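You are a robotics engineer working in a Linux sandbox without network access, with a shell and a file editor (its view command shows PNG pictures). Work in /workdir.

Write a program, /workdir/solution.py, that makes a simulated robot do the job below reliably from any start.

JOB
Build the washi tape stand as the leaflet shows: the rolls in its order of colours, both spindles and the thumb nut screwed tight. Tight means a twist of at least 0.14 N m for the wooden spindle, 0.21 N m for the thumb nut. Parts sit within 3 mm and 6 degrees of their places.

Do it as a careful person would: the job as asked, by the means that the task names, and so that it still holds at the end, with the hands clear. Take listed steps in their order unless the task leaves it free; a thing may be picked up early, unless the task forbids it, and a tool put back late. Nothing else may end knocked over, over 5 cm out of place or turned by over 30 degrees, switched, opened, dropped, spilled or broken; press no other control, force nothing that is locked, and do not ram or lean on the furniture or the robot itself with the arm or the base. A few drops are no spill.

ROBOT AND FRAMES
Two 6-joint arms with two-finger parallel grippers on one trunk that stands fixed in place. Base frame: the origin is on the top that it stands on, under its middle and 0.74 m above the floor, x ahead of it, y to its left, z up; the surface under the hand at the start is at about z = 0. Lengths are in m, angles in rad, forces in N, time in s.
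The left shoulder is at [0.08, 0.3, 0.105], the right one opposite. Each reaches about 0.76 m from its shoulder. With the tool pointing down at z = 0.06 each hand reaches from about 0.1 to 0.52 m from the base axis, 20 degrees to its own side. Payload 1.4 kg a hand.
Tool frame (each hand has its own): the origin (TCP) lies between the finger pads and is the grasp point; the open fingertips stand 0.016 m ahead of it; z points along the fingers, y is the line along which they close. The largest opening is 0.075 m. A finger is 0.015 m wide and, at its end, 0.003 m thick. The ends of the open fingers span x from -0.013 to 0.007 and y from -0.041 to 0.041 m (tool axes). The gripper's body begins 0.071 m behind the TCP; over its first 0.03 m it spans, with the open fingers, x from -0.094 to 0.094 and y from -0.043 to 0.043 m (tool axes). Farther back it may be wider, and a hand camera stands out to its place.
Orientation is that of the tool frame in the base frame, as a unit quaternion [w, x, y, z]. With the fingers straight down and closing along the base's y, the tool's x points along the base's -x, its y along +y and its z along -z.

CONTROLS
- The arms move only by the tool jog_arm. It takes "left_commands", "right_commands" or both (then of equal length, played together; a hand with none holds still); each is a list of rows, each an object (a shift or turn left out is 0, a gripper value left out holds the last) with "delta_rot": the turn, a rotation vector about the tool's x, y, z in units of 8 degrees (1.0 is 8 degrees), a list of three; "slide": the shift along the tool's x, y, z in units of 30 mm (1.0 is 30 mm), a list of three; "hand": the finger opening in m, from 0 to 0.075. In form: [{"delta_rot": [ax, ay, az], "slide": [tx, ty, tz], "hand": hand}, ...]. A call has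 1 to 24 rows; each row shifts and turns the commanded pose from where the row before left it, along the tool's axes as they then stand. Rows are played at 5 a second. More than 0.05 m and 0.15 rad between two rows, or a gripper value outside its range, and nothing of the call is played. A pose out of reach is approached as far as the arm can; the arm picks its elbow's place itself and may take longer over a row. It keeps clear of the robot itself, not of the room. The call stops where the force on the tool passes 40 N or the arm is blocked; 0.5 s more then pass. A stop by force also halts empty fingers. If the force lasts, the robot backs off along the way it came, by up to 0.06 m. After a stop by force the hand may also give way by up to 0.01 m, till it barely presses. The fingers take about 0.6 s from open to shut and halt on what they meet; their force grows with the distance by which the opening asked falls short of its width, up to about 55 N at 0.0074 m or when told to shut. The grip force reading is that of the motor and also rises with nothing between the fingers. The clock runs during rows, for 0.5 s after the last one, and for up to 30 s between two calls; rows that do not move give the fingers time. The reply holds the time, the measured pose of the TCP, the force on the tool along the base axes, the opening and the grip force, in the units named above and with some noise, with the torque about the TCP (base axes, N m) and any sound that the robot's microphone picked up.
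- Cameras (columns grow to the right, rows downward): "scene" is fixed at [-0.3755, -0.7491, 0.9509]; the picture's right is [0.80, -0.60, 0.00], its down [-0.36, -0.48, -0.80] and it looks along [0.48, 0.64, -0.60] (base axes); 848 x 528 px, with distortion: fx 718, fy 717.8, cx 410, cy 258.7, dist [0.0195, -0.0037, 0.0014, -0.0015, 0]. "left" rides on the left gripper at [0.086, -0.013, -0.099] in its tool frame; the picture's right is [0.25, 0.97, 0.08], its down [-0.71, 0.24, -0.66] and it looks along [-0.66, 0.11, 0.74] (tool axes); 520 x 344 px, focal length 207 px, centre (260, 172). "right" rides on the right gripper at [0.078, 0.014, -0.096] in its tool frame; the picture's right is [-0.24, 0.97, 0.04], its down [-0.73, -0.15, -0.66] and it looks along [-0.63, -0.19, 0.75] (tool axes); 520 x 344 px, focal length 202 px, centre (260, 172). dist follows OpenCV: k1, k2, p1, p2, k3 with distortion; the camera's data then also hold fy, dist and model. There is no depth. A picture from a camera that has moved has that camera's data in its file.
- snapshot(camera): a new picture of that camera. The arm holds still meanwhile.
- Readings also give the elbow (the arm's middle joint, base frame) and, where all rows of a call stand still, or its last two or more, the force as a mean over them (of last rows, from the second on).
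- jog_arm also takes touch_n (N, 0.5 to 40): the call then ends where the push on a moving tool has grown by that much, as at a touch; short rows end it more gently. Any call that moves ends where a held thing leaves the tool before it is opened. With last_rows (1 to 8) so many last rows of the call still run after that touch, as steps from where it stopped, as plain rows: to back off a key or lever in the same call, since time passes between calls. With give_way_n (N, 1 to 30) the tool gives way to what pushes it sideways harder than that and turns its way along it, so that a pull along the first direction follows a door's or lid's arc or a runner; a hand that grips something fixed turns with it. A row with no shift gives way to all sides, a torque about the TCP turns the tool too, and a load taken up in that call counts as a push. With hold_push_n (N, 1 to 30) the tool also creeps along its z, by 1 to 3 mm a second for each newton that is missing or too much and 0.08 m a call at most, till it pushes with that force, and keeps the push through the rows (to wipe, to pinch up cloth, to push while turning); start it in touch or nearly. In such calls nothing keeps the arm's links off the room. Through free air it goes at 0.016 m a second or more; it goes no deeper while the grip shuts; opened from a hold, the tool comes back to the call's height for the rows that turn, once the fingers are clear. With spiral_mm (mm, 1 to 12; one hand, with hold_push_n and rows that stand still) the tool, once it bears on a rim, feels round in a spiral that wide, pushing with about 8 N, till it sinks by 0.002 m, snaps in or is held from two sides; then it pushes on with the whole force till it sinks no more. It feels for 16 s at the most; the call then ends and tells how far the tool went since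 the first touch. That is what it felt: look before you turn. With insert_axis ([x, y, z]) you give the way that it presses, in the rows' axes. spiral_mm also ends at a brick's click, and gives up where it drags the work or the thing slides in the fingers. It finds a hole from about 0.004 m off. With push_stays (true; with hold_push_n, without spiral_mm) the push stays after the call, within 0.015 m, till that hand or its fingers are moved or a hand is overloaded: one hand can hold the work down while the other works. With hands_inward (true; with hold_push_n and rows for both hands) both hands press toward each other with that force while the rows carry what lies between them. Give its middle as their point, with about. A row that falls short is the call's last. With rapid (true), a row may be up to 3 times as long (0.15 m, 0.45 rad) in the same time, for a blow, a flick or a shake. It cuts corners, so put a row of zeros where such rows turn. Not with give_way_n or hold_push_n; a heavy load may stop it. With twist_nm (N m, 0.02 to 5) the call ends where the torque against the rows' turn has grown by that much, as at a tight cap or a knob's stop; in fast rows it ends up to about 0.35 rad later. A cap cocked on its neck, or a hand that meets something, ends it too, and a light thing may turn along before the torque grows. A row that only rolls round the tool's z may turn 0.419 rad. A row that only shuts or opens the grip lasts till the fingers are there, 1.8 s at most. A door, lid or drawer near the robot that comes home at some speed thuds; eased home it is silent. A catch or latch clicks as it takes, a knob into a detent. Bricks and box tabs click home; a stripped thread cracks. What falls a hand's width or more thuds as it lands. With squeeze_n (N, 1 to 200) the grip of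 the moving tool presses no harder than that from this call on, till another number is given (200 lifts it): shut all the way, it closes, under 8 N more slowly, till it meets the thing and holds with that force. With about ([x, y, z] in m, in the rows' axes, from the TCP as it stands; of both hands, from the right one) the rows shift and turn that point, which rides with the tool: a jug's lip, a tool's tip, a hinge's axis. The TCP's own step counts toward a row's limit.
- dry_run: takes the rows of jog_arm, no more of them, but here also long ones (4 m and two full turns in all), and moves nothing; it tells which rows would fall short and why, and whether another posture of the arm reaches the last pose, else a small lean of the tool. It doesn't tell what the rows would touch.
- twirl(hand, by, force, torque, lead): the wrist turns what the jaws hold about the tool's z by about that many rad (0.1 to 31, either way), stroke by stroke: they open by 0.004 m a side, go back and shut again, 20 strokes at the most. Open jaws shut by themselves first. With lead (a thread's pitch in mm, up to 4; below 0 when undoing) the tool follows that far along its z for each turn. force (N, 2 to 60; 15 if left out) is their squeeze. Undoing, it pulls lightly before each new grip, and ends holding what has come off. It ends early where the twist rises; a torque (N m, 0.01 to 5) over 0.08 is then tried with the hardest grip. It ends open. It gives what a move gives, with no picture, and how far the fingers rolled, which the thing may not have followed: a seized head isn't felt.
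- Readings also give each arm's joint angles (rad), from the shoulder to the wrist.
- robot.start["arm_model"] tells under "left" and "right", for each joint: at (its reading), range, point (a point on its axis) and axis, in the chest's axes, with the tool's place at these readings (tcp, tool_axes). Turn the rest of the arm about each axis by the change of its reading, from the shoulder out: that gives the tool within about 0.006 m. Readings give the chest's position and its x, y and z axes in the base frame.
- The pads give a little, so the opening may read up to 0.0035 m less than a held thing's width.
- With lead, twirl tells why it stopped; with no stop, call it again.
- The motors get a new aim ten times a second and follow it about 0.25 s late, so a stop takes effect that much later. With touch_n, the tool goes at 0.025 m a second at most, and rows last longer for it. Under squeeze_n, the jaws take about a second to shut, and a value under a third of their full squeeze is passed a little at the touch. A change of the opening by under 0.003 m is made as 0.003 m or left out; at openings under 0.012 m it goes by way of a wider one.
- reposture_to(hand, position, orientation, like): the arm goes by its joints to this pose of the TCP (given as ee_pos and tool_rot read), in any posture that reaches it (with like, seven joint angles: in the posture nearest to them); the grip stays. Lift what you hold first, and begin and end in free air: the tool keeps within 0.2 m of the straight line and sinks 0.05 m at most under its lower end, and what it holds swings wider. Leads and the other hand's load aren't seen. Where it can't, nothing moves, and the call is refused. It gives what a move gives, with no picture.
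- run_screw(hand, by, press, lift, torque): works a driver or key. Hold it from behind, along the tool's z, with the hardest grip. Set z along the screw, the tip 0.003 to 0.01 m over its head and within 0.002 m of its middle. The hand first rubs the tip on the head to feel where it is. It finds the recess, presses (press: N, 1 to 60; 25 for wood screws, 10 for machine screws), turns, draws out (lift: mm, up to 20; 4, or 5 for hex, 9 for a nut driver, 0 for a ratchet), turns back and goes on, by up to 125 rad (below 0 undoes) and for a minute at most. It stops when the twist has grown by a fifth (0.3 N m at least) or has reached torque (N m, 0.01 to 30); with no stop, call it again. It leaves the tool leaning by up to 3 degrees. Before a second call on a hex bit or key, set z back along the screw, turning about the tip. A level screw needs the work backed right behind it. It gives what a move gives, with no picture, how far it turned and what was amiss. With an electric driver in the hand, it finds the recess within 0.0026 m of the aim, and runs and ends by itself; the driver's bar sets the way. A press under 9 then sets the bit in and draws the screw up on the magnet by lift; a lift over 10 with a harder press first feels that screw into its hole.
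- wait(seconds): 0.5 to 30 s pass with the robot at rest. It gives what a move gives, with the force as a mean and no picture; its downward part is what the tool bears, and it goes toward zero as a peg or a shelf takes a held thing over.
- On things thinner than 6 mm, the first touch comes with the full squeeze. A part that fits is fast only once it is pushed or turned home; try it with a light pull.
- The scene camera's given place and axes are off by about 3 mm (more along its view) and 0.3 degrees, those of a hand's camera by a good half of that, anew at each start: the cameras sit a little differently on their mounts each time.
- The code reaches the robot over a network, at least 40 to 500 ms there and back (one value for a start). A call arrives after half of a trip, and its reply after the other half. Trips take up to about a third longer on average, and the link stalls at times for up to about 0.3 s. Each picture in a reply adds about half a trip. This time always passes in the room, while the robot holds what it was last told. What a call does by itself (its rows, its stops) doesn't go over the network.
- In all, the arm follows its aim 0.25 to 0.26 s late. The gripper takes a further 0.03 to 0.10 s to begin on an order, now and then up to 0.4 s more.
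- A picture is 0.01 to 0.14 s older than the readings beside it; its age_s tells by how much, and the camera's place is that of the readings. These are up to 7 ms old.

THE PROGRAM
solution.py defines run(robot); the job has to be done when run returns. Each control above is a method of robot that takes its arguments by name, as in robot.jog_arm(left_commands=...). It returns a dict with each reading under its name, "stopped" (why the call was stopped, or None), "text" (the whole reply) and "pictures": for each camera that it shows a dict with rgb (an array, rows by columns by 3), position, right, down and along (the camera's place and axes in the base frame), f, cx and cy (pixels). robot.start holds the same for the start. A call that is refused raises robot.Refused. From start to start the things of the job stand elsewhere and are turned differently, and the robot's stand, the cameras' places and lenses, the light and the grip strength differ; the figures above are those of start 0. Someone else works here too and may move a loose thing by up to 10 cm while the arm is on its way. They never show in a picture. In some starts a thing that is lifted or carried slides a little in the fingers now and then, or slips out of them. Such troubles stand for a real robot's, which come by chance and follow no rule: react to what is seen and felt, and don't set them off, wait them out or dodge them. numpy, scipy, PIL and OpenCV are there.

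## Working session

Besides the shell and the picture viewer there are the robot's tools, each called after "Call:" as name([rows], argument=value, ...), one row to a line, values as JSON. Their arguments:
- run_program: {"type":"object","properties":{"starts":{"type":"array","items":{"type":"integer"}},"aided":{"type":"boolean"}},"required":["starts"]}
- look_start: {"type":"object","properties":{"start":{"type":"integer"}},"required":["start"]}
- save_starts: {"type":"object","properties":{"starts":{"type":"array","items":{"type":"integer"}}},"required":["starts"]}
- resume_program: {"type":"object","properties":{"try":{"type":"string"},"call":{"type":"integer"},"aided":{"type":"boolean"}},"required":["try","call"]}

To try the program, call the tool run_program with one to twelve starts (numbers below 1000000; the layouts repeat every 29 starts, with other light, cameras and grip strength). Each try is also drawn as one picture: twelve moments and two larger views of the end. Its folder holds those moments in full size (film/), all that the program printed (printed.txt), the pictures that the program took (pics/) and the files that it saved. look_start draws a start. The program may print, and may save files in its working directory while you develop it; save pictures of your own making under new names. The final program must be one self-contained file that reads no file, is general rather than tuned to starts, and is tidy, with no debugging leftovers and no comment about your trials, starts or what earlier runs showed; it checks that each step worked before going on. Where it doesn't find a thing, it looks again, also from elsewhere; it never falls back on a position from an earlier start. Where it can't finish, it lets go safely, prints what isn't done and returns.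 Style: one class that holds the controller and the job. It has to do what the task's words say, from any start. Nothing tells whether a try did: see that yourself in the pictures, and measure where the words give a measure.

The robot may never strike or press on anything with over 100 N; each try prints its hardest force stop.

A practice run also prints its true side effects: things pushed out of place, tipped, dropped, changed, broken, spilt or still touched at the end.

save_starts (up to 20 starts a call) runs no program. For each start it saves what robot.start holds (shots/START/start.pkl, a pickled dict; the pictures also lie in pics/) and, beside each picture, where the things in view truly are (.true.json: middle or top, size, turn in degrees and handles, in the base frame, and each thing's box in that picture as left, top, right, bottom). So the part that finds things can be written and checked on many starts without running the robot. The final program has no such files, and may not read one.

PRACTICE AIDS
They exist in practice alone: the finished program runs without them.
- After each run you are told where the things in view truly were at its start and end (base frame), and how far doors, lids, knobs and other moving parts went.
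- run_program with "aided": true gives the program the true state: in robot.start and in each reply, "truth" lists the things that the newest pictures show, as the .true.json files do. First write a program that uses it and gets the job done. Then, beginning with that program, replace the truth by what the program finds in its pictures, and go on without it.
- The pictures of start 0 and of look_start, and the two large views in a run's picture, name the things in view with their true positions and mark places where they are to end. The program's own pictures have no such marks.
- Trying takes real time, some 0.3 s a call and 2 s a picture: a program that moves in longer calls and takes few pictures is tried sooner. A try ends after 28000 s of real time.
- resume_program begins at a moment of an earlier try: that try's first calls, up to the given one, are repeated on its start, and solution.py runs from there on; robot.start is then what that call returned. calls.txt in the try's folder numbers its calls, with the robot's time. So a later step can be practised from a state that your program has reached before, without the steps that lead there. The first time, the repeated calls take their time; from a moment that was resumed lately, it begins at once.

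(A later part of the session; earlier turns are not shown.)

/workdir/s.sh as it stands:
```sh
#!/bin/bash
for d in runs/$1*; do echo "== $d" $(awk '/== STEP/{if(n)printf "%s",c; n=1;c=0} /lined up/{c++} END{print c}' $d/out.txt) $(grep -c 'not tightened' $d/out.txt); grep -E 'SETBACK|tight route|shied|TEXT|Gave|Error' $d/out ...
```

```bash
cd /workdir && ./s.sh 039 14; grep -h -E 'FAKE (brass|.* spindle)|SLID' runs/039*/out.txt | cut -c1-90
```

```text
== runs/039_start416 1111111111112 1
#594 805s SETBACK ('the right arm  row 3 (right hand): the held thing left the tool
#710 1033s SETBACK ('the jaws missed the thumb nut')
#726 1055s SETBACK ('the jaws missed the thumb nut')
#742 1074s SETBACK ('the jaws missed the thumb nut')
#759 1100s SETBACK ('the jaws missed the thumb nut')
== runs/039_start425 1211111111111 0
#218 371s SETBACK ('the left arm  row 1 (left hand): the held thing left the tool
== runs/039_start426 1111111111111 1
#377 702s SETBACK ('the left arm  row 13 (left hand): the held thing left the tool
== runs/039_start427 1361112111111 0
#571 887s SETBACK ('the left arm  row 3 (left hand): the held thing left the tool
== runs/039_start429 1121111111111 0
#155 288s SETBACK ('the left arm  row 4 (left hand): the held thing left the tool
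#524 821s SETBACK ('the pink roll is not where it was')
== runs/039_start430 1111111111111 0
== runs/039_start432 1111111111111 0
#59 111s FAKE left spindle [1.1 0.1 7.7]
#217 343s FAKE right spindle [0.0 0.8 13.8]
#220 347s SLID right spindle [1.8 0.3 -15.3] 0.40 0.79 (T [350.0 31.0 18.0] 142 1)
#324 516s FAKE brass tube [-0.5 -0.3 18.4]
#327 519s SLID brass tube [-1.1 2.0 -19.0] 0.13 0.60 (T [338.0 88.0 84.0] -170 2)
#407 602s SLID orange roll [-0.2 0.1 -9.2] 0.26 0.88 (T [335.0 132.0 87.0] 169 2)
#76 156s FAKE left spindle [-0.1 0.0 7.7]
#356 614s FAKE brass tube [0.2 -0.3 17.4]
#359 617s SLID brass tube [-1.1 -0.6 -17.0] 0.39 0.72 (T [299.0 91.0 93.0] -127 3)
#71 157s FAKE left spindle [-0.0 -0.2 13.0]
#74 164s SLID left spindle [0.6 -1.6 -11.4] 0.09 0.77 (T [318.0 42.0 21.0] -160 1)
#197 396s FAKE right spindle [-0.2 -0.0 13.9]
#200 403s SLID right spindle [-1.9 -0.6 -13.8] 0.42 0.76 (T [219.0 55.0 19.0] 103 1)
#324 632s FAKE brass tube [0.7 0.5 18.3]
#327 636s SLID brass tube [1.1 -0.7 -18.7] 0.30 0.69 (T [271.0 41.0 88.0] -54 3)
#72 150s FAKE left spindle [-0.0 -0.0 7.4]
#217 396s FAKE right spindle [-1.6 4.9 3.8]
#365 649s FAKE brass tube [-0.6 -0.5 20.0]
#411 688s SLID brass tube [3.2 -0.2 -5.6] 0.11 0.65 (T [217.0 55.0 68.0] -73 11)
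#412 688s SLID brass tube [-1.3 -0.3 2.7] 0.09 0.56 (T [217.0 55.0 68.0] -73 11)
#430 707s SLID brass tube [2.5 4.5 -21.4] 0.28 0.55 (T [224.0 43.0 87.0] -3 9)
#481 767s SLID brass tube [-1.7 -3.6 14.7] 0.56 0.77 (T [216.0 45.0 114.0] -16 6)
#42 97s SLID left spindle [0.9 -0.3 6.8] 0.60 0.81 (T [161.0 -39.0 18.0] -16 1)
#58 118s FAKE left spindle [0.2 -0.1 11.5]
#61 124s SLID left spindle [0.3 0.3 -12.7] 0.39 0.81 (T [341.0 38.0 20.0] 125 1)
#204 389s FAKE right spindle [0.7 -0.1 11.9]
#207 394s SLID right spindle [-0.4 0.4 -13.2] 0.41 0.77 (T [244.0 56.0 21.0] 44 0)
#296 565s FAKE brass tube [-0.1 0.4 22.2]
#299 568s SLID brass tube [-0.7 0.6 -21.6] 0.30 0.78 (T [293.0 51.0 94.0] -87 1)
#60 121s FAKE left spindle [0.2 -0.6 7.4]
#205 376s FAKE right spindle [-0.4 0.5 7.2]
#309 562s FAKE brass tube [-0.1 0.3 22.8]
#312 565s SLID brass tube [-2.9 -1.5 -22.5] 0.26 0.81 (T [307.0 341.0 85.0] -118 4)
#56 130s FAKE left spindle [0.0 0.3 10.4]
#59 136s SLID left spindle [-0.3 0.4 -10.7] 0.52 0.86 (T [305.0 115.0 22.0] -178 0)
#183 366s FAKE right spindle [0.7 0.2 11.5]
#186 370s SLID right spindle [1.1 -0.6 -12.2] 0.52 0.77 (T [309.0 19.0 19.0] 25 1)
#190 373s SLID right spindle [-1.7 -1.3 3.1] 0.58 0.80 (T [309.0 20.0 26.0] 25 3)
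#284 571s FAKE brass tube [-0.5 -0.3 14.6]
#287 574s SLID brass tube [-0.2 -1.1 -15.5] 0.12 0.89 (T [298.0 67.0 91.0] -152 2)
```

```bash
cd /workdir && awk '/STEP thumb/,0' runs/039_start416/out.txt | grep -v ' look .*()$' | cut -c1-170 | head -70; grep -E 'MOUNTED (brass|keeper|thumb)' runs/039_start427/out.txt
```

```text
#581 786s == STEP thumb nut
#581 786s plan thumb nut right cost 3.73 0.28 1.85 tilt 0.00 0 via ([0.14 0.04 0.00] 1.00)
#593 804s FAKE thumb nut [-0.1 0.1 5.7]
#593 804s seized 26.90 [0.4 0.0 19.9] [0.40 0.80 0.60]
TEXT 594 ['stopped in row 3 (right hand): the held thing left the tool; the commanded pose is now the measured one']
#594 805s SETBACK RuntimeError('the right arm was stopped: stopped in row 3 (right hand): the held thing left the tool; the commanded pose is now the measured one')
#604 816s find thumb nut 4 1.09 [89.7 -162.3 -0.0] [0.00 0.00 1.00]
#604 816s plan thumb nut right cost 4.37 0.57 1.85 tilt 7.00 0 via ([0.22 -0.01 0.00] 1.00)
#606 825s settle 0 [0.0 -2.7 -2.5]
#613 832s seized 26.50 [-2.0 0.0 18.8] [0.80 -0.20 -0.30]
#616 834s  look 2 base 0.87 () held 0.69 [-2.4 0.2 19.1] [6.5 -0.2]
#619 837s set down [219.4 -6.7 -1.1] [-0.01 -0.00 1.00] [-0.5 -1.4 5.4]
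#620 839s plan thumb nut left cost 2.15 0.24 1.87 tilt 0.00 0 via None
#623 849s  look 6 base 0.52 ((purple 0.26) (base 0.52))
#623 849s settle 0 [-0.0 -3.1 1.1]
#625 851s  look 4 base 0.56 ((purple 0.38) (base 0.56))
#625 851s settle 0 [-0.2 -2.8 1.1]
#631 857s seized 27.00 [-0.8 -0.0 18.2] [0.5 -1.1 1.3]
#634 863s  look 4 base 0.98 () held 0.76 [-1.1 -0.3 19.3] [-0.93 -0.16]
#636 864s  look 4 base 0.99 () held 0.81 [-1.3 -0.4 19.0] [-1.0 -0.3]
#638 866s lined up 2 ([0.0 0.3 104.8] [0.35 -0.26])
#639 866s first ([-0.3 0.1 99.9] [1.0 -0.7]) [0.0 0.6 1.3]
#641 875s push 3.00 36 0.00 sunk -0.45 ([-2.4 0.6 100.4] [-0.22 0.02]) [-0.90 -0.50 -0.10] -0.01
#643 885s push 4.00 22 -3.93 sunk -0.56 ([-0.6 2.6 101.0] [-1.6 1.3]) [1.4 -1.0 1.7] 0.03
#644 886s push -7.00 1 0.00 sunk -3.79 ([-2.2 1.2 104.7] [0.77 -0.53]) [-3.3 1.4 -2.2] 0.05
#645 887s push -9.00 1 0.00 sunk -6.97 ([-3.2 0.9 111.7] [0.52 -0.48]) [1.2 -1.8 0.7] -0.02
#648 893s  look 5 base 0.96 () held 0.82 [-1.5 -0.1 18.8] [-1.0 -0.6]
#650 894s  look 4 base 0.96 () held 0.78 [-1.6 -0.0 19.6] [-1.1 -0.7]
#652 896s lined up 2 ([-0.1 -0.2 104.0] [0.48 -0.38])
#653 897s first ([0.1 -0.2 98.9] [1.1 -0.7]) [-0.3 0.0 2.4]
#655 906s push 3.00 36 0.00 sunk 1.97 ([0.9 -0.7 97.0] [0.14 0.60]) [2.1 -3.2 1.3] 0.02
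#657 916s push 4.00 22 -3.67 sunk 1.02 ([-0.7 1.0 96.0] [-0.36 -0.04]) [-0.10 0.30 -0.30] 0.07
#658 916s push -7.00 1 0.00 sunk -0.06 ([-1.0 -0.9 96.0] [1.1 -0.7]) [-1.9 1.2 -5.0] 0.04
#659 917s screw left 0.00 225.00
#661 921s settle 0 [-2.2 -1.9 -3.0]
#662 922s settle 1 [-1.9 -2.6 1.0]
#665 928s stroke 0 3.92 z 95.58 twist 0.06 [0.4 -0.4 3.1] (T [345.0 83.0 88.0] 163 180)
#670 939s stroke 1 3.92 z 95.06 twist 0.07 [0.8 -0.4 1.7] (T [345.0 83.0 87.0] -63 180)
#675 950s stroke 2 3.92 z 94.26 twist 0.07 [3.7 -2.3 -0.4] (T [345.0 83.0 87.0] 75 180)
#681 965s stroke 3 3.92 z 93.73 twist 0.06 [1.1 -1.8 -0.8] (T [345.0 83.0 86.0] -151 180)
#687 981s stroke 4 3.92 z 93.08 twist -0.01 [1.8 0.1 1.1] (T [345.0 83.0 85.0] -11 180)
#693 997s stroke 5 3.92 z 92.56 twist 0.06 [-1.6 -0.3 0.0] (T [345.0 83.0 85.0] 125 180)
#699 1012s stroke 6 3.91 z 92.50 twist 0.07 [0.60 -0.80 0.80] (T [345.0 83.0 84.0] -69 180)
#705 1026s stroke 7 3.92 z 92.50 twist 0.02 [2.2 0.5 0.5] (T [345.0 83.0 84.0] 68 180)
#710 1033s gap 0.03
#710 1033s SETBACK RuntimeError('the jaws missed the thumb nut')
#720 1048s screw left 0.00 225.00
#722 1050s  look 5 base 0.88 ((brass  0.22))
#726 1055s gap 0.03
#726 1055s SETBACK RuntimeError('the jaws missed the thumb nut')
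#736 1067s screw left 0.00 225.00
#738 1069s  look 5 base 0.88 ((brass  0.37))
#742 1074s gap 0.03
#742 1074s SETBACK RuntimeError('the jaws missed the thumb nut')
#753 1092s screw left 0.00 225.00
#755 1094s  look 5 base 0.89 ((brass  0.40))
#759 1100s gap 0.03
#759 1100s SETBACK RuntimeError('the jaws missed the thumb nut')
#769 1117s screw left 0.00 210.00
#771 1120s  look 4 base 0.90 ((brass  0.36))
#774 1124s  look 3 base 0.97 ((keeper 0.57))
#776 1133s stop stopped in row 23 (left hand): the torque grew by the amount asked; the commanded pose is now 
#776 1133s stroke 0 2.79 z 92.50 twist 0.01 [-0.7 1.3 -0.1] (T [345.0 83.0 83.0] -110 180)
#789 1145s not tightened [0.08 0.18 0.15 0.25 0.28 0.27 0.19 0.33 0.34 0.19]
#792 1148s  look 3 base 0.96 ((keeper 0.60))
#794 1151s stop stopped in row 3 (left hand): the torque grew by the amount asked; the commanded pose is now t
#794 1151s stroke 1 0.02 z 92.50 twist -0.01 [1.5 -1.2 2.0] (T [345.0 83.0 83.0] -129 180)
#800 1158s tightened [0.22 0.39 0.50]
#803 1159s  look 4 base 0.89 ((green  0.00) (brass  0.35))
#803 1159s MOUNTED thumb nut [-0.2 -0.2 91.8] (T [345.0 83.0 83.0] -131 180) (T [345.0 83.0 -9.0] -84 0)
#501 794s MOUNTED brass tube [0.6 0.4 19.0] (T [219.0 46.0 8.0] -15 0) (T [219.0 45.0 -10.0] -2 0)
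#792 1168s MOUNTED keeper bar [-0.6 -0.1 83.7] (T [218.0 46.0 73.0] -2 0) (T [219.0 45.0 -10.0] -2 0)
#881 1339s MOUNTED thumb nut [-0.1 -0.6 93.2] (T [219.0 45.0 83.0] -152 0) (T [219.0 45.0 -10.0] -2 0)
```

View /workdir/runs/039_start427/film.png

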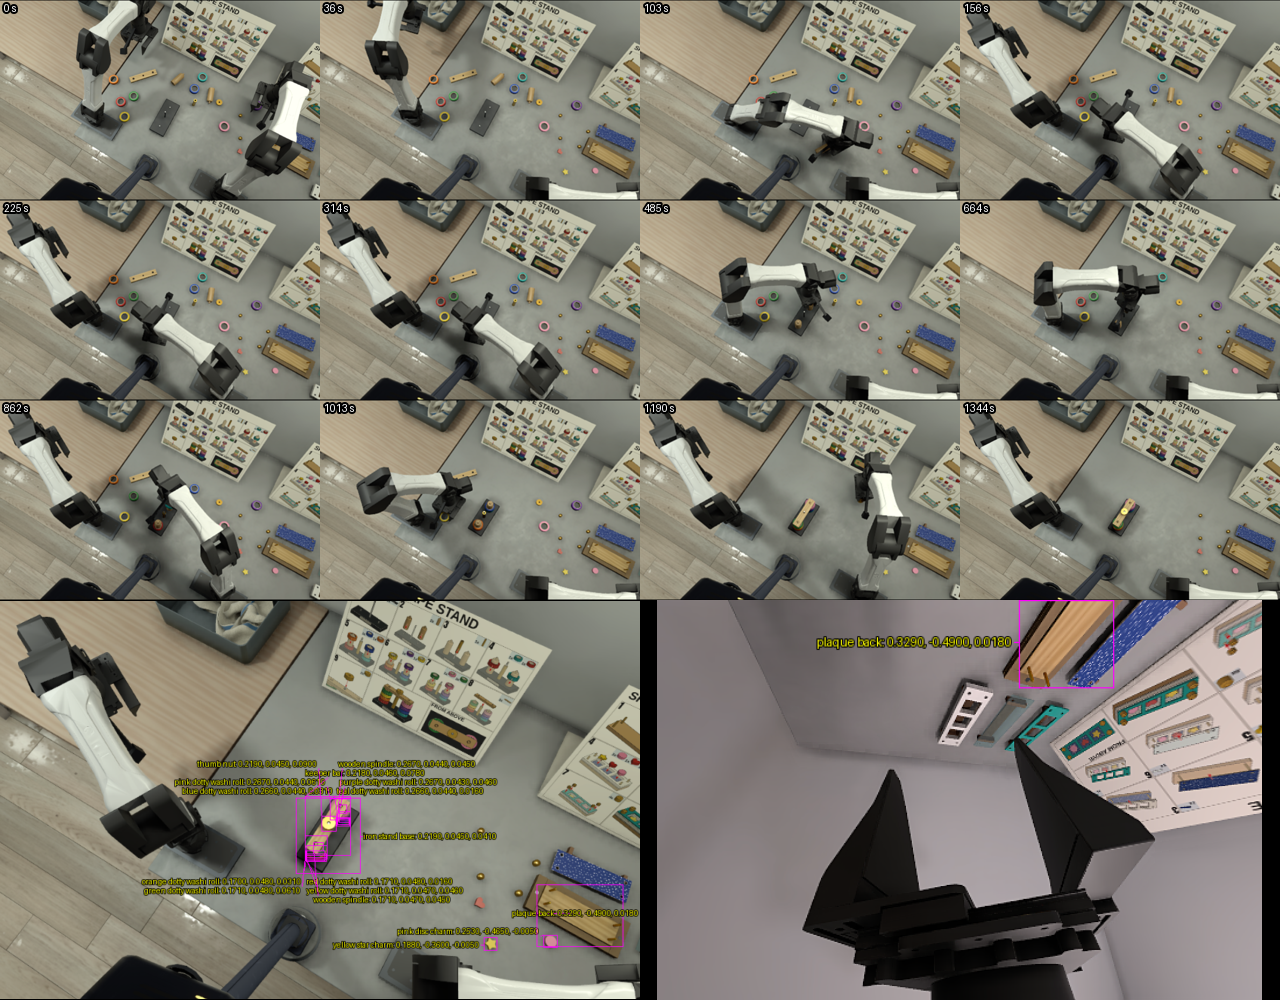

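```bash
cd /workdir && ls && wc -l src/*.py && cat src/a_head.py src/b_ctrl.py
```

```text
__pycache__
bf.py
build.py
c1.py
c2.py
c3.py
c4.py
c5.py
core.py
d1.py
d2.py
d3.py
d4.py
de.py
de2.py
de3.py
dev.py
drop1.py
drop2.py
e1.py
e2.py
e3.py
e4.py
ed.py
f1.py
f2.py
final.py
full.py
g1.py
g10.py
g11.py
g12.py
g13.py
g14.py
g15.py
g2.py
g3.py
g4.py
g5.py
g6.py
g7.py
g8.py
g9.py
gd.py
gd2.py
gd3.py
gd4.py
gd5.py
jl.py
k1.py
k2.py
k3.py
k4.py
k5.py
k6.py
k7.py
k8.py
lib0.py
lim.py
ln.py
lu.py
mktruth.py
mont.py
mv.py
o.sh
ov.py
par.sh
pics
plot.py
rp.py
rs.py
runs
s.sh
sh.py
shots
sl.py
sl2.py
sl3.py
slide1.py
smoke.py
solution.py
src
st.py
start0
t1.py
t2.py
t247.py
t3.py
t306.py
t408.py
tmp
tr.py
tx.py
v1.py
v2.py
v3.py
v4.py
v5.py
v6.py
vis0.py
w1.py
w2.py
walls.py
walls2.py
x1.py
x2.py
x3.py
x4.py
xs.py
   337 src/a_head.py
   326 src/b_ctrl.py
   277 src/c_see.py
   171 src/d_find.py
   226 src/e_move.py
   138 src/f_survey.py
   140 src/g_carry.py
   312 src/h_mount.py
  1927 total
"""Builds the washi tape stand of the leaflet.

The parts are found by fitting their outlines to the pictures. One Kalman filter holds the parts' poses together with
the errors of the arms' readings and of the cameras' mounts, so that every picture also calibrates the robot.
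All poses are in the table frame: the base frame, shifted so that the table top is z = 0.
"""
from contextlib import contextmanager, suppress
from itertools import product
from types import SimpleNamespace as Record

import cv2
import numpy as np
from scipy.linalg import eigvalsh
from scipy.spatial.transform import Rotation

# The kit, in metres.
PLATE_HALF = (0.080, 0.035)
PLATE_TOP = 0.018
LABEL_HALF = 0.030
ROD_TOP = 0.1015
STUD_TOP = 0.027
STUD_OFFSET = 0.048
SPINDLE_RADIUS = 0.014
SPINDLE_SHOULDER = 0.064
SPINDLE_LENGTH = 0.073
TUBE_RADIUS = 0.007
TUBE_LENGTH = 0.0645
ROLL_RADIUS = 0.022
ROLL_HEIGHT = 0.015
CORE_RADIUS = 0.0165
BAR_HALF = (0.065, 0.014)
BAR_HEIGHT = 0.010
NUT_RADIUS = 0.0136
NUT_HEIGHT = 0.014
THREAD_PITCH = 0.0008
THREAD_LENGTH = 0.006
SPINDLE_TWIST = 0.14
NUT_TWIST = 0.21

# The leaflet's rolls from the bottom up, as (left, right) for someone who faces the label on the base.
ROLL_LAYERS = (("red", "teal"), ("orange", "blue"), ("yellow", "purple"), ("green", "pink"))
# The height over which a hand is clear of all that may stand on the table.
ABOVE_ALL = ROD_TOP + 0.015
# Hues in degrees, in a picture that is balanced so that the table is grey.
HUES = {"red": 5, "orange": 26, "yellow": 52, "green": 124, "teal": 182, "blue": 227, "purple": 273, "pink": 338,
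        "wood": 35, "brass": 43}

# The part of the table that is mapped, and how near the leaflets behind the kit are taken to stand until they are seen.
CELL = 0.004
TABLE = np.mgrid[-0.04:0.68:CELL, -0.36:0.68:CELL, 0:1][..., 0].transpose(1, 2, 0)
NEAREST_WALL = 0.41
CLUTTER_HEIGHT = 0.04

GAMMA = 1.6
# The shares of a part's outline that have to lie on edges for it to count as seen, and below which it counts as missed.
MATCH, MISMATCH = 0.6, 0.45

UP = np.array([0.0, 0.0, 1.0])
TOOL_DOWN = np.diag([-1.0, 1.0, -1.0])
FINGERTIP = 0.016
FULL_OPENING = 0.075
# The point between the pads, in the tool frame, that is put on a part's axis.
PINCH = np.array([-0.001, 0.0, 0.009])
# For each kind of part: its width in the jaws, how high up it is pinched, and how hard (N). To be put down elsewhere,
# it may also be pinched at some shifts along its length.
GRIPS = {"spindle": Record(width=0.028, height=0.050, squeeze=40, shifts=(0, -0.018, -0.036)),
         "tube": Record(width=0.014, height=0.037, squeeze=40, shifts=(0, 0.016)),
         "roll": Record(width=0.044, height=0.010, squeeze=20, shifts=(0,)),
         "bar": Record(width=0.028, height=0.0085, squeeze=40, shifts=(0, 0.025, -0.025, 0.05, -0.05)),
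         "nut": Record(width=0.0275, height=0.010, squeeze=40, shifts=(0,))}
# The angles between the tool and a part's axis that a grasp may have, and the turns about that axis.
TILTS = np.radians(np.outer([0, 7, 14, 21, 28, 35, 45, 52, 60, 70, 80, 90, 100, 115], [1, -1]).ravel()[1:])
TURN_STEP = np.pi / 12
# By how much each joint trails its aim through friction, the play of the first one (rad), and their stiffness.
JOINT_LAG = np.array([0.004, 0.008, 0.01, 0.009, 0.007, 0.007])
SHOULDER_PLAY = 0.002
JOINT_STIFFNESS = np.array([80, 80, 80, 10, 10, 10])
# With its elbow bent by less than this (rad), an arm cannot make fine moves.
LEAST_BEND = 0.55
# How well it is known where the robot stops a hand that nears its own body.
BODY_DOUBT = 0.016

# An arm's share of the filter state, and the spread of each entry before anything has been seen.
OFFSET, STAND, MOUNT, FLEX, SLACK = slice(0, 6), slice(6, 12), slice(12, 18), slice(18, 24), slice(24, 30)
ARM_SPREAD = np.array([0.02, 0.02, 0.03, 0.05, 0.05, 0.08,
                       0.01, 0.01, 0.01, 0.015, 0.015, 0.015,
                       0.002, 0.002, 0.005, 0.004, 0.004, 0.004,
                       1e-6, 0.001, 0.002, 0.008, 0.02, 0.008,
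                       0.001, 0.0007, 0.0007, 0.0015, 0.0015, 0.0015])
SCENE_SPREAD = np.array([0.004, 0.004, 0.008, 0.006, 0.006, 0.006])


def spin(vector):
    """The rotation matrix of a rotation vector."""
    return Rotation.from_rotvec(np.array(vector, float)).as_matrix()


def rotation_vector(matrix):
    return Rotation.from_matrix(matrix).as_rotvec()


def about(axis, angle):
    """Rotation matrices about the x, y or z axis, for one angle or an array of them."""
    k = "xyz".index(axis)
    i, j = (k + 1) % 3, (k + 2) % 3
    matrix = np.zeros(np.shape(angle) + (3, 3))
    matrix[..., k, k] = 1
    matrix[..., i, i] = matrix[..., j, j] = np.cos(angle)
    matrix[..., j, i] = np.sin(angle)
    matrix[..., i, j] = -np.sin(angle)
    return matrix


def length(vectors):
    return np.sqrt(np.einsum("...i,...i", vectors, vectors))


def unit(vectors):
    return vectors / (length(vectors)[..., None] + 1e-12)


def wrap(angle):
    return (angle + np.pi) % (2 * np.pi) - np.pi


def heading(vector):
    return np.arctan2(vector[..., 1], vector[..., 0])


def is_askew(R):
    """Whether a part's axis is neither upright nor level."""
    return min(abs(R[2, 2]), length(R[:2, 2])) > 0.02


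def twists(origin, axes, point):
    """How `point` shifts and turns as a frame at `origin` shifts along and turns about its `axes` (6 x 6)."""
    return np.block([[axes, np.cross(axes.T, point - origin).T], [np.zeros((3, 3)), axes]])


def sweep(profile, half=(0.0, 0.0), at=0.0, marked=()):
    """Edge samples of the surface that a (radius, height) profile sweeps round an upright axis or a rectangle.

    A row holds the point, its stretch of the edge, the normals of the two faces that meet there, and the way in which
    it gets darker across the edge. That last is set only at the `marked` corners of the profile, which show even
    where they are no part of the silhouette.
    """
    centres, angles = [], []
    corners = np.array([[1, 1], [-1, 1], [-1, -1], [1, -1], [1, 1]]) * half
    for k in range(4):
        for angle in np.linspace(0, np.pi / 2, 3 if half[0] else 12, endpoint=False):
            centres.append(corners[k])
            angles.append(k * np.pi / 2 + angle)
        for share in np.linspace(0, 1, int(length(corners[k + 1] - corners[k]) / 0.003), endpoint=False):
            centres.append(corners[k] + share * (corners[k + 1] - corners[k]))
            angles.append((k + 1) * np.pi / 2)
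    centres = np.c_[centres, np.zeros(len(angles))] + [at, 0, 0]
    radial = np.c_[np.cos(angles), np.sin(angles), np.zeros(len(angles))]
    profile = np.array(profile, float)
    slopes = unit(np.diff(profile, axis=0))
    rings = [centres + r * radial + z * UP for r, z in profile]
    faces = [dz * radial - dr * UP for dr, dz in slopes]
    rows = []
    for i in range(1, len(profile) - 1):
        stretch = (np.roll(rings[i], -1, 0) - np.roll(rings[i], 1, 0)) / 2
        wall = faces[i] if abs(slopes[i, 1]) > abs(slopes[i - 1, 1]) else faces[i - 1]
        rows.append(np.stack([rings[i], stretch, faces[i - 1], faces[i], unit(wall * [1, 1, 0]) * (i in marked)], 1))
    for i, face in enumerate(faces):
        count = int(np.ceil((profile[i + 1, 1] - profile[i, 1]) / 0.003)) if slopes[i, 1] > 0.1 else 0
        sides = unit(face + np.roll(face, 1, 0)), unit(face + np.roll(face, -1, 0))
        for k in range(count):
            stretch = (rings[i + 1] - rings[i]) / count
            rows.append(np.stack([rings[i] + (k + 0.5) * stretch, stretch, *sides, 0 * face], 1))
    return np.concatenate(rows)


def hole(radius, height, at=0.0):
    """The rim of a hole in a top face."""
    return sweep([(radius + 0.001, height), (radius, height), (0, height - 0.0001)], at=at, marked=[1])


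def border(radius, height):
    """The circle in a top face at which a part's colour ends. It is marked twice over, and counts as silhouette."""
    return hole(radius, height) * np.c_[[1, 1, 1, 1, 2]]


def solid(low, high, radius, half=(0.0, 0.0), at=(0.0, 0.0), bore=-1.0):
    """An upright cylinder, ring or box."""
    return Record(low=low, high=high, radius=radius, half=np.array(half), at=np.array(at), bore=bore)


def distance_to(solids, points):
    """The signed distance from points to the nearest of some solids."""
    nearest = np.full(points.shape[:-1], np.inf)
    for body in solids:
        beyond = np.abs(points[..., :2] - body.at) - body.half
        out = length(np.maximum(beyond, 0)) + np.minimum(np.maximum(beyond[..., 0], beyond[..., 1]), 0)
        side = np.maximum(out - body.radius, body.bore - out)
        end = np.maximum(body.low - points[..., 2], points[..., 2] - body.high)
        inside = np.minimum(np.maximum(side, end), 0)
        nearest = np.minimum(nearest, np.hypot(np.maximum(side, 0), np.maximum(end, 0)) + inside)
    return nearest


def shape(edges, solids):
    """A kind of part: the edges by which it is seen, and the solids that take up its room."""
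    edges = np.concatenate(edges)
    height = max(body.high for body in solids)
    middle = UP * (edges[:, 0, 2].min() + edges[:, 0, 2].max()) / 2
    size = max(length(edges[:, 0] - middle).max(), height - middle[2])
    return Record(edges=edges, solids=solids, height=height, middle=middle, size=size)


def drum(radius, top, bottom=0.0, half=(0.0, 0.0), marked=(2,)):
    """The edges of an upright cylinder or box."""
    profile = [(radius - 0.001, bottom), (radius, bottom), (radius, top), (radius - 0.001, top)]
    return sweep(profile, half, marked=marked)


def plate():
    """The edges of the base, without those that the pale label on one of its sides may blur."""
    edges = drum(0, PLATE_TOP - 0.0003, 0.0033, np.subtract(PLATE_HALF, 0.0003), marked=())
    return edges[(np.abs(edges[:, 0, 0]) > LABEL_HALF + 0.002) | (edges[:, 0, 2] > 0.01)]


# Each part has its origin in the middle of its underside, as it sits in the finished stand.
SHAPES = {
    "base": shape([plate()],
                  [solid(0.003, PLATE_TOP, 0, PLATE_HALF), solid(0, ROD_TOP, 0.003),
                   solid(0, STUD_TOP, 0.003, at=(STUD_OFFSET, 0)), solid(0, STUD_TOP, 0.003, at=(-STUD_OFFSET, 0))]),
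    "spindle": shape([sweep([(0.0035, 0.001), (0.0035, 0), (SPINDLE_RADIUS, 0), (SPINDLE_RADIUS, 0.060),
                             (0.011, SPINDLE_SHOULDER), (0.0035, SPINDLE_SHOULDER), (0.0035, 0.0715),
                             (0.002, SPINDLE_LENGTH), (0, SPINDLE_LENGTH)], marked=[1])],
                     [solid(0, 0.060, SPINDLE_RADIUS), solid(0, SPINDLE_SHOULDER, 0.011),
                      solid(0, SPINDLE_LENGTH, 0.0035)]),
    "tube": shape([drum(TUBE_RADIUS, TUBE_LENGTH), hole(0.003, TUBE_LENGTH)], [solid(0, TUBE_LENGTH, TUBE_RADIUS)]),
    "roll": shape([drum(ROLL_RADIUS, ROLL_HEIGHT, marked=()), border(CORE_RADIUS, ROLL_HEIGHT)],
                  [solid(0, ROLL_HEIGHT, ROLL_RADIUS, bore=0.015)]),
    "bar": shape([drum(0, BAR_HEIGHT, half=BAR_HALF), hole(0.003, BAR_HEIGHT),
                  hole(0.0043, BAR_HEIGHT, STUD_OFFSET), hole(0.0043, BAR_HEIGHT, -STUD_OFFSET)],
                 [solid(0, BAR_HEIGHT, 0, BAR_HALF)]),
    "nut": shape([drum(NUT_RADIUS, NUT_HEIGHT, 0.004), hole(0.0029, NUT_HEIGHT)], [solid(0, NUT_HEIGHT, NUT_RADIUS)]),
}
# The robot's trunk, and the (height, radius, half sides) of the solids that make up an arm's foot.
TRUNK = [solid(0, 0.07, 0.055), solid(0, 0.115, 0.038), solid(0, 0.2, 0.035, at=(-0.02, 0)),
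         solid(0, 0.6, 0.045, at=(-0.07, 0))]
FOOT = [(0.054, 0.005, (0.03, 0.096)), (0.116, 0.055, (0, 0)), (0.15, 0.036, (0, 0))]


def seat(x, z, entry, play, clear=0.0, twist=0.0):
    """A part's place in the base's frame.

    The part goes on over a top at the height `entry`, for which it has to be lined up to within `play`. Below `clear`
    nothing can catch it any more. If it is screwed on, it is tight at `twist`.
    """
    return Record(x=x, z=z, entry=entry, play=play, clear=clear, twist=twist)


def finger_section(z):
    """A finger's thickness and how far it flares toward the tool's -x, at a place along the tool's z."""
    thickness = np.interp(z, [-0.045, -0.0075, FINGERTIP], [0.0255, 0.008, 0.003])
    flare = np.interp(z, [-0.055, -0.04, -0.02, 0, FINGERTIP], [0.09, 0.055, 0.03, 0.014, 0.005])
    return thickness, flare


def inside_gripper(points, gap, margin):
    """Whether points in the tool frame lie in the fingers or in the gripper's body."""
    x, y, z = points[..., 0], np.abs(points[..., 1]), points[..., 2]
    thickness, flare = finger_section(z)
    finger = (z < FINGERTIP + margin) & (y > gap / 2 - margin) & (y < gap / 2 + thickness + margin)
    body = (z < -0.057 + margin) & (y < 0.045 + margin)
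    return (finger | body) & (x < 0.007 + margin) & (x > -flare - margin)


def gripper_hull(gap, side):
    """Balls that cover a gripper with its camera and wrist, as rows of (x, y, z, radius) in the tool frame."""
    balls = [(-0.044, 0, z, 0.044) for z in (-0.12, -0.16, -0.2)]
    balls += [(0.084 + u, -0.014 * side + y, -0.104 + u, 0.015) for u in (-0.03, -0.01, 0.01) for y in (-0.012, 0.012)]
    balls += [(x, y, -0.064, 0.009) for x in np.linspace(-0.088, 0.004, 9) for y in np.linspace(-0.039, 0.039, 8)]
    for z in (FINGERTIP, 0.008, 0, -0.009, -0.018, -0.027, -0.036, -0.045, -0.054):
        thickness, flare = min(0.003 + 0.37 * (FINGERTIP - z), 0.026), 0.005 + 1.22 * (FINGERTIP - z)
        across = gap / 2 + np.linspace(0, thickness, 2 + (thickness > 0.012))
        balls += [(x, y, z, 0.04 * (FINGERTIP - z)) for x in np.linspace(-flare, 0.006, int(flare / 0.009) + 2)
                  for y in np.r_[across, -across]]
    return np.array(balls)


def project(view, points):
    """The pixels (column, row) at which a view shows points."""
    local = (points - view.p) @ view.R
    flat = local[..., :2] / np.maximum(local[..., 2:], 1e-3)
    if view.dist is not None:
        k1, k2, p1, p2, k3 = view.dist
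        x, y = flat[..., 0], flat[..., 1]
        r2 = np.minimum(x * x + y * y, 2.0)
        gain = 1 + r2 * (k1 + r2 * (k2 + r2 * k3))
        flat = np.stack([x * gain + 2 * p1 * x * y + p2 * (r2 + 2 * x * x),
< truncated lines 416-506 >
...         origin=np.array([*points[0, :2], points[1, 2]]), shoulder=links[0, 0], upper=length(links[1]),
                     fore=length(links[2]), crook=q[1] + q[2] - np.arctan2(links[2, 0], links[2, 2]),
                     wrist=links[3] @ [np.sin(pitch), 0, np.cos(pitch)], tool=np.zeros(3),
                     slot=slice(index * len(ARM_SPREAD), (index + 1) * len(ARM_SPREAD)),
                     q=q, aim=None, moves=np.zeros(6), lag=JOINT_LAG, play=0.0, gap=FULL_OPENING,
                     twist=0.0, pull=0.0, held=None)
        wrist, axes = self._forward(arm, q)[:2]
        arm.tool = (model["tcp"] + chest - wrist) @ axes
        aside = about("z", side * 1.1)
        arm.parked = self._inverse(arm, arm.origin + aside @ [0.2, 0, 0.13], aside @ about("y", -0.4) @ TOOL_DOWN)
        upper_arm = np.linspace(*self._forward(arm, arm.parked)[2][1:3], 4)[1:]
        arm.parked_solids = [solid(z - 0.07, z + 0.06, 0.07, at=(x, y)) for x, y, z in upper_arm]
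        return arm

    def _other(self, arm):
        return self.right if arm is self.left else self.left

    def _make_part(self, name, kind, colour, place):
        """A part's pose (p, R) is given in the frame of its carrier: an arm, the base, or None for the table."""
        first = self.scene_slot.stop + 6 * len(self.parts)
        part = Record(name=name, kind=kind, colour=colour, shape=SHAPES[kind], slot=slice(first, first + 6),
                      opening=GRIPS[kind].width + 0.014 if kind in GRIPS else None,
                      seat=place, p=None, R=np.eye(3), carrier=None, misses=0)
        self.parts.append(part)
        return part

    # ---------------------------------------------------------------- kinematics

    @staticmethod
    def _forward(arm, q):
        """The tool's pose as the robot reads it, and each joint's point and axis, for joint angles q."""
        turret = about("z", -arm.side * q[..., 0])
        points = [arm.origin + 0 * turret[..., 0], arm.origin + arm.shoulder * turret[..., 0]]
        pitch = q[..., 1] + q[..., 2] + q[..., 3]
        for link, angle in ((arm.upper, q[..., 1]), (arm.fore, q[..., 1] + q[..., 2] - arm.crook), (arm.wrist, pitch)):
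            points.append(points[-1] + link * (turret @ about("y", angle))[..., 2])
        pitched = turret @ about("y", pitch - np.pi)
        leaned = pitched @ about("x", arm.side * (q[..., 4] - np.pi / 2))
        R = leaned @ about("z", arm.side * q[..., 5]) @ TOOL_DOWN
        axes = [-arm.side * turret[..., 2], turret[..., 1], turret[..., 1], turret[..., 1],
                arm.side * pitched[..., 0], arm.side * leaned[..., 2]]
        return points[-1] + R @ arm.tool, R, np.stack(points + points[-1:], -2), np.stack(axes, -2)

    @staticmethod
    def _inverse(arm, p, R):
        """The joint angles for a tool pose as the robot reads it. Out of reach, the elbow is beyond its range."""
        wrist = p - R @ arm.tool - arm.origin
        azimuth = heading(wrist)
        local = about("z", -azimuth) @ R @ TOOL_DOWN
        pitch = np.pi + np.arctan2(local[..., 0, 2], local[..., 2, 2])
        lean = np.arcsin(np.clip(-local[..., 1, 2], -1, 1))
        roll = np.arctan2(local[..., 1, 0], local[..., 1, 1])
        out = length(wrist[..., :2]) - arm.shoulder - arm.wrist * np.sin(pitch)
        up = wrist[..., 2] - arm.wrist * np.cos(pitch)
        bend = np.arccos(np.clip((out ** 2 + up ** 2 - arm.upper ** 2 - arm.fore ** 2) / (2 * arm.upper * arm.fore),
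                                 -1, 1))
        shoulder = np.arctan2(out, up) - np.arctan2(arm.fore * np.sin(bend), arm.upper + arm.fore * np.cos(bend))
        elbow = np.where(bend > 0.05, bend + arm.crook, -1.0)
        return np.stack([-arm.side * azimuth, shoulder, elbow, pitch - shoulder - elbow,
                         np.pi / 2 + arm.side * lean, arm.side * roll], -1)

    @staticmethod
    def _leeway(arm, q):
        """How far joint angles are from the nearest end of a range; negative beyond it."""
        return np.minimum(q - arm.limits[:, 0], arm.limits[:, 1] - q).min(-1)

    def _gravity_load(self, arm, q):
        """Roughly the torque with which the arm's own weight bends each joint."""
        p, R, points, axes = self._forward(arm, q)
        links = (points[..., 1:4, :] + points[..., 2:5, :]) / 2
        centres = np.concatenate([links, points[..., 5:, :], (p + R @ [-0.045, 0, -0.09])[..., None, :]], -2)
        weights = 9.81 * np.triu(np.tile([1.5, 1.0, 0.5, 0.4, 0.7], (6, 1)), -1)
        levers = weights @ centres - weights.sum(1)[:, None] * points
        return axes[..., 1] * levers[..., 0] - axes[..., 0] * levers[..., 1]

    def _give(self, arm, q, point):
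        """Which way a point at the tool gives to a force from below, for each unit that it rises."""
        points, axes = self._forward(arm, q)[2:]
        effects = np.cross(axes, point - points)
        way = np.sum(effects * effects[..., 2:] / JOINT_STIFFNESS[:, None], -2)
        return way / way[..., 2:]

    def _joint_errors(self, arm, q):
        errors = self.errors[arm.slot]
        return errors[OFFSET] + errors[SLACK] + errors[FLEX] * self._gravity_load(arm, q) + np.eye(6)[0] * arm.play

    def _true_arm(self, arm, q):
        """Like _forward, but where the arm truly is when its joints read q."""
        p, R, points, axes = self._forward(arm, q + self._joint_errors(arm, q))
        stand = self.errors[arm.slot][STAND]
        turn = spin(stand[3:])
        shift = arm.origin + stand[:3] - turn @ arm.origin
        return p @ turn.T + shift, turn @ R, points @ turn.T + shift, axes @ turn.T

    def _tool(self, arm):
        return self._true_arm(arm, arm.q)[:2]

    def _joints_for(self, arm, p, R):
        """What the joints have to read for the tool to be truly at a pose."""
        stand = self.errors[arm.slot][STAND]
        turn = spin(stand[3:])
        q = self._inverse(arm, (p - arm.origin - stand[:3]) @ turn + arm.origin, turn.T @ R)
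        return q - self._joint_errors(arm, q - self._joint_errors(arm, q))

    # ---------------------------------------------------------------- the filter

    def _doubt_calibration(self):
        spread = np.concatenate([ARM_SPREAD, ARM_SPREAD, SCENE_SPREAD])
        self._set_doubt(slice(0, len(spread)), np.diag(spread ** 2))

    def _set_doubt(self, slot, covariance):
        self.covariance[slot] = 0
        self.covariance[:, slot] = 0
        self.covariance[slot, slot] = covariance

    def _add_doubt(self, part, spread):
        self.covariance[part.slot, part.slot] += np.diag(np.square(spread))

    def _is_arm(self, carrier):
        return carrier is self.left or carrier is self.right

    def _frame(self, carrier):
        """The pose of an arm's tool, of a part, or of the table (None)."""
        if carrier is None:
            return np.zeros(3), np.eye(3)
        if self._is_arm(carrier):
            return self._tool(carrier)
        p, R = self._frame(carrier.carrier)
        return p + R @ carrier.p, R @ carrier.R

    def _frame_motion(self, carrier, point):
        """How a point that is fixed in a carrier's frame shifts and turns with the filter's state."""
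        if carrier is None:
            return np.zeros((6, len(self.covariance)))
        if not self._is_arm(carrier):
            motion = self._frame_motion(carrier.carrier, point)
            motion[:, carrier.slot] = twists(self._frame(carrier)[0], self._frame(carrier.carrier)[1], point)
            return motion
        points, axes = self._true_arm(carrier, carrier.q)[2:]
        joints = np.vstack([np.cross(axes, point - points).T, axes.T])
        motion = self._frame_motion(None, point)
        own = motion[:, carrier.slot]
        own[:, OFFSET] = own[:, SLACK] = joints
        own[:, FLEX] = joints * self._gravity_load(carrier, carrier.q)
        own[:, STAND] = twists(carrier.origin, np.eye(3), point)
        return motion

    def _relative_motion(self, view, part, point):
        """How a point of a part (or of the table) moves against a view's camera with the filter's state."""
        motion = self._frame_motion(part, point) - self._frame_motion(view.arm, point)
        own = motion[:, view.arm.slot][:, MOUNT] if view.arm else motion[:, self.scene_slot]
        own -= twists(view.p, view.R, point)
        return motion

    def _place_camera(self, view):
        error = self.errors[view.arm.slot][MOUNT] if view.arm else self.errors[self.scene_slot]
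        p, R = self._frame(view.arm)
        view.p = p + R @ (view.mount_p + view.mount_R @ error[:3])
        view.R = R @ view.mount_R @ spin(error[3:])

    def _learn(self, motion, information, pull):
        """The Kalman update for a measurement of `motion @ state`, given in information form."""
        cross = self.covariance @ motion.T
        gain = cross @ np.linalg.inv(np.eye(len(motion)) + information @ motion @ cross)
        change = gain @ pull
        self.covariance -= gain @ information @ cross.T
        self.covariance = (self.covariance + self.covariance.T) / 2
        self.errors += change[:len(self.errors)]
        for part in self._known_parts():
            part.p = part.p + change[part.slot][:3]
            part.R = spin(change[part.slot][3:]) @ part.R

    def _loosen(self, arm, travel):
        """The slack in the joints is forgotten as the arm moves on."""
        slot = slice(arm.slot.start + SLACK.start, arm.slot.stop)
        kept = np.exp(-travel / 0.05)
        self.errors[slot] *= kept
        self.covariance[slot] *= kept
        self.covariance[:, slot] *= kept
        self.covariance[slot, slot] += np.diag((1 - kept ** 2) * ARM_SPREAD[SLACK] ** 2)

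    def _known_parts(self):
        return [part for part in self.parts
                if part.p is not None and (part.carrier is not self.base or self.base.p is not None)]

    def _hand_over(self, part, carrier):
        """Let a part ride with another carrier from now on, at the place where it is."""
        p, R = self._frame(part)
        origin, axes = self._frame(carrier)
        change = np.eye(len(self.covariance))
        change[part.slot] = twists(p, axes, p).T @ (self._frame_motion(part, p) - self._frame_motion(carrier, p))
        self.covariance = change @ self.covariance @ change.T
        part.p, part.R, part.carrier = (p - origin) @ axes, axes.T @ R, carrier

    @staticmethod
    def _resting_doubt(kind, R, shift, turn):
        """The covariance of a part that rests on the table or leans on something."""
        if is_askew(R):
            return np.diag(np.square([shift] * 3 + [2 * turn] * 3))
        round_upright = kind not in ("base", "bar") and abs(R[2, 2]) > 0.7
        return np.diag(np.square([shift, shift, 0.0002, 0.002, 0.002, 0.002 if round_upright else turn]))

    def _rest(self, part, p, R, shift=0.02, turn=0.1):
        """Take a part to rest on the table near a pose."""
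        part.p, part.R, part.carrier = p, R, None
        self._set_doubt(part.slot, self._resting_doubt(part.kind, R, shift, turn))

    def _seat(self, part, height):
        """Take a part to be on the axis of its seat, at about a height."""
        part.p, part.R, part.carrier = np.array([part.seat.x, 0, height]), np.eye(3), self.base
        self._set_doubt(part.slot, np.diag(np.square([part.seat.play, part.seat.play, 0.001, 0.005, 0.005, 0.005])))

    # ---------------------------------------------------------------- the controls

    def _read(self, reply):
        for name, arm in self.arms.items():
            w, x, y, z = reply[f"{name}_tool_rot"]
            q = self._inverse(arm, np.array(reply[f"{name}_ee_pos"]), Rotation.from_quat([x, y, z, w]).as_matrix())
            self._loosen(arm, np.abs(q - arm.q).max())
            arm.play = np.clip(arm.play + arm.q[0] - q[0], -SHOULDER_PLAY, SHOULDER_PLAY)
            arm.q, arm.gap = q, reply[f"{name}_finger_gap"]
            arm.twist, arm.pull = reply[f"{name}_moment"][2], -reply[f"{name}_wrist_force"][2]
            arm.force = np.array(reply[f"{name}_wrist_force"]) #D
        return reply

    def _jog(self, arm, rows, **options):
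        """Play rows on one arm, and give what the robot says to them. A stop raises a RuntimeError."""
        text = ""
        for first in range(0, len(rows), 24):
            reply = self._read(self.robot.jog_arm(**{f"{arm.name}_commands": rows[first:first + 24]}, **options))
            if reply["stopped"]:
                arm.aim, arm.moves = None, np.zeros(6)
                raise RuntimeError(f"the {arm.name} arm was stopped: {reply['stopped']}")
            text += reply["text"]
        return text

    def _rows(self, arm, postures, opening):
        """The rows that lead from the first of some postures through the others."""
        p, R = self._forward(arm, np.array(postures))[:2]
        turns = rotation_vector(R[:-1].transpose(0, 2, 1) @ R[1:])
        rows = [{"slide": (shift @ axes / 0.03).tolist(), "delta_rot": (turn / np.radians(8)).tolist()}
                for shift, axes, turn in zip(np.diff(p, axis=0), R, turns)]
        if opening is not None:
            rows[0]["hand"] = float(opening)
        return rows

    def _follow(self, arm, path, opening=None, pace=0.045, free=True, **options):
        """Go through joint angles, aiming beyond each by as much as the joints' friction will hold them back.

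        Rows are steps from the last aim, which is kept track of. Moves through `free` air refine it and the friction.
        """
        last, swing = arm.q, 0.3 if options.get("rapid") else 0.14
        aims = [arm.q if arm.aim is None else arm.aim]
        for q in path:
            sense = np.sign(q - last) * (np.abs(q - last) > 0.0008)
            aim = np.clip(q + sense * arm.lag, *arm.limits.T)
            p, R = self._forward(arm, np.linspace(aims[-1], aim, 9))[:2]
            turn = length(rotation_vector(R[1:] @ R[:-1].transpose(0, 2, 1))).max()
            count = int(8 * max(length(np.diff(p, axis=0)).max() / pace, turn / swing)) + 1
            aims.extend(np.linspace(aims[-1], aim, count + 1)[1:])
            last = q
        text = self._jog(arm, self._rows(arm, aims, opening), **options)
        short = length(self._forward(arm, arm.q)[0] - self._forward(arm, last)[0])
        arm.aim = aims[-1]
        if "leant on" in text:
            raise RuntimeError(f"the {arm.name} arm touched something")
        if "would meet" in text and short > 0.004:
            arm.aim, arm.moves = None, np.zeros(6)
            self.say('shied', short * 1e3) #D
            if short > 0.012:
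                raise RuntimeError(f"the {arm.name} arm would meet the robot's body")
        elif free:
            miss = np.clip(arm.q - last, -0.03, 0.03) * np.abs(sense)
            arm.moves += np.abs(sense)
            arm.aim = arm.aim + miss * np.maximum(1 / (arm.moves + 0.5), 0.2)
            arm.lag = np.clip(arm.lag - 0.06 * sense * miss * (arm.moves > 2), 0.4 * JOINT_LAG, 2 * JOINT_LAG)
```

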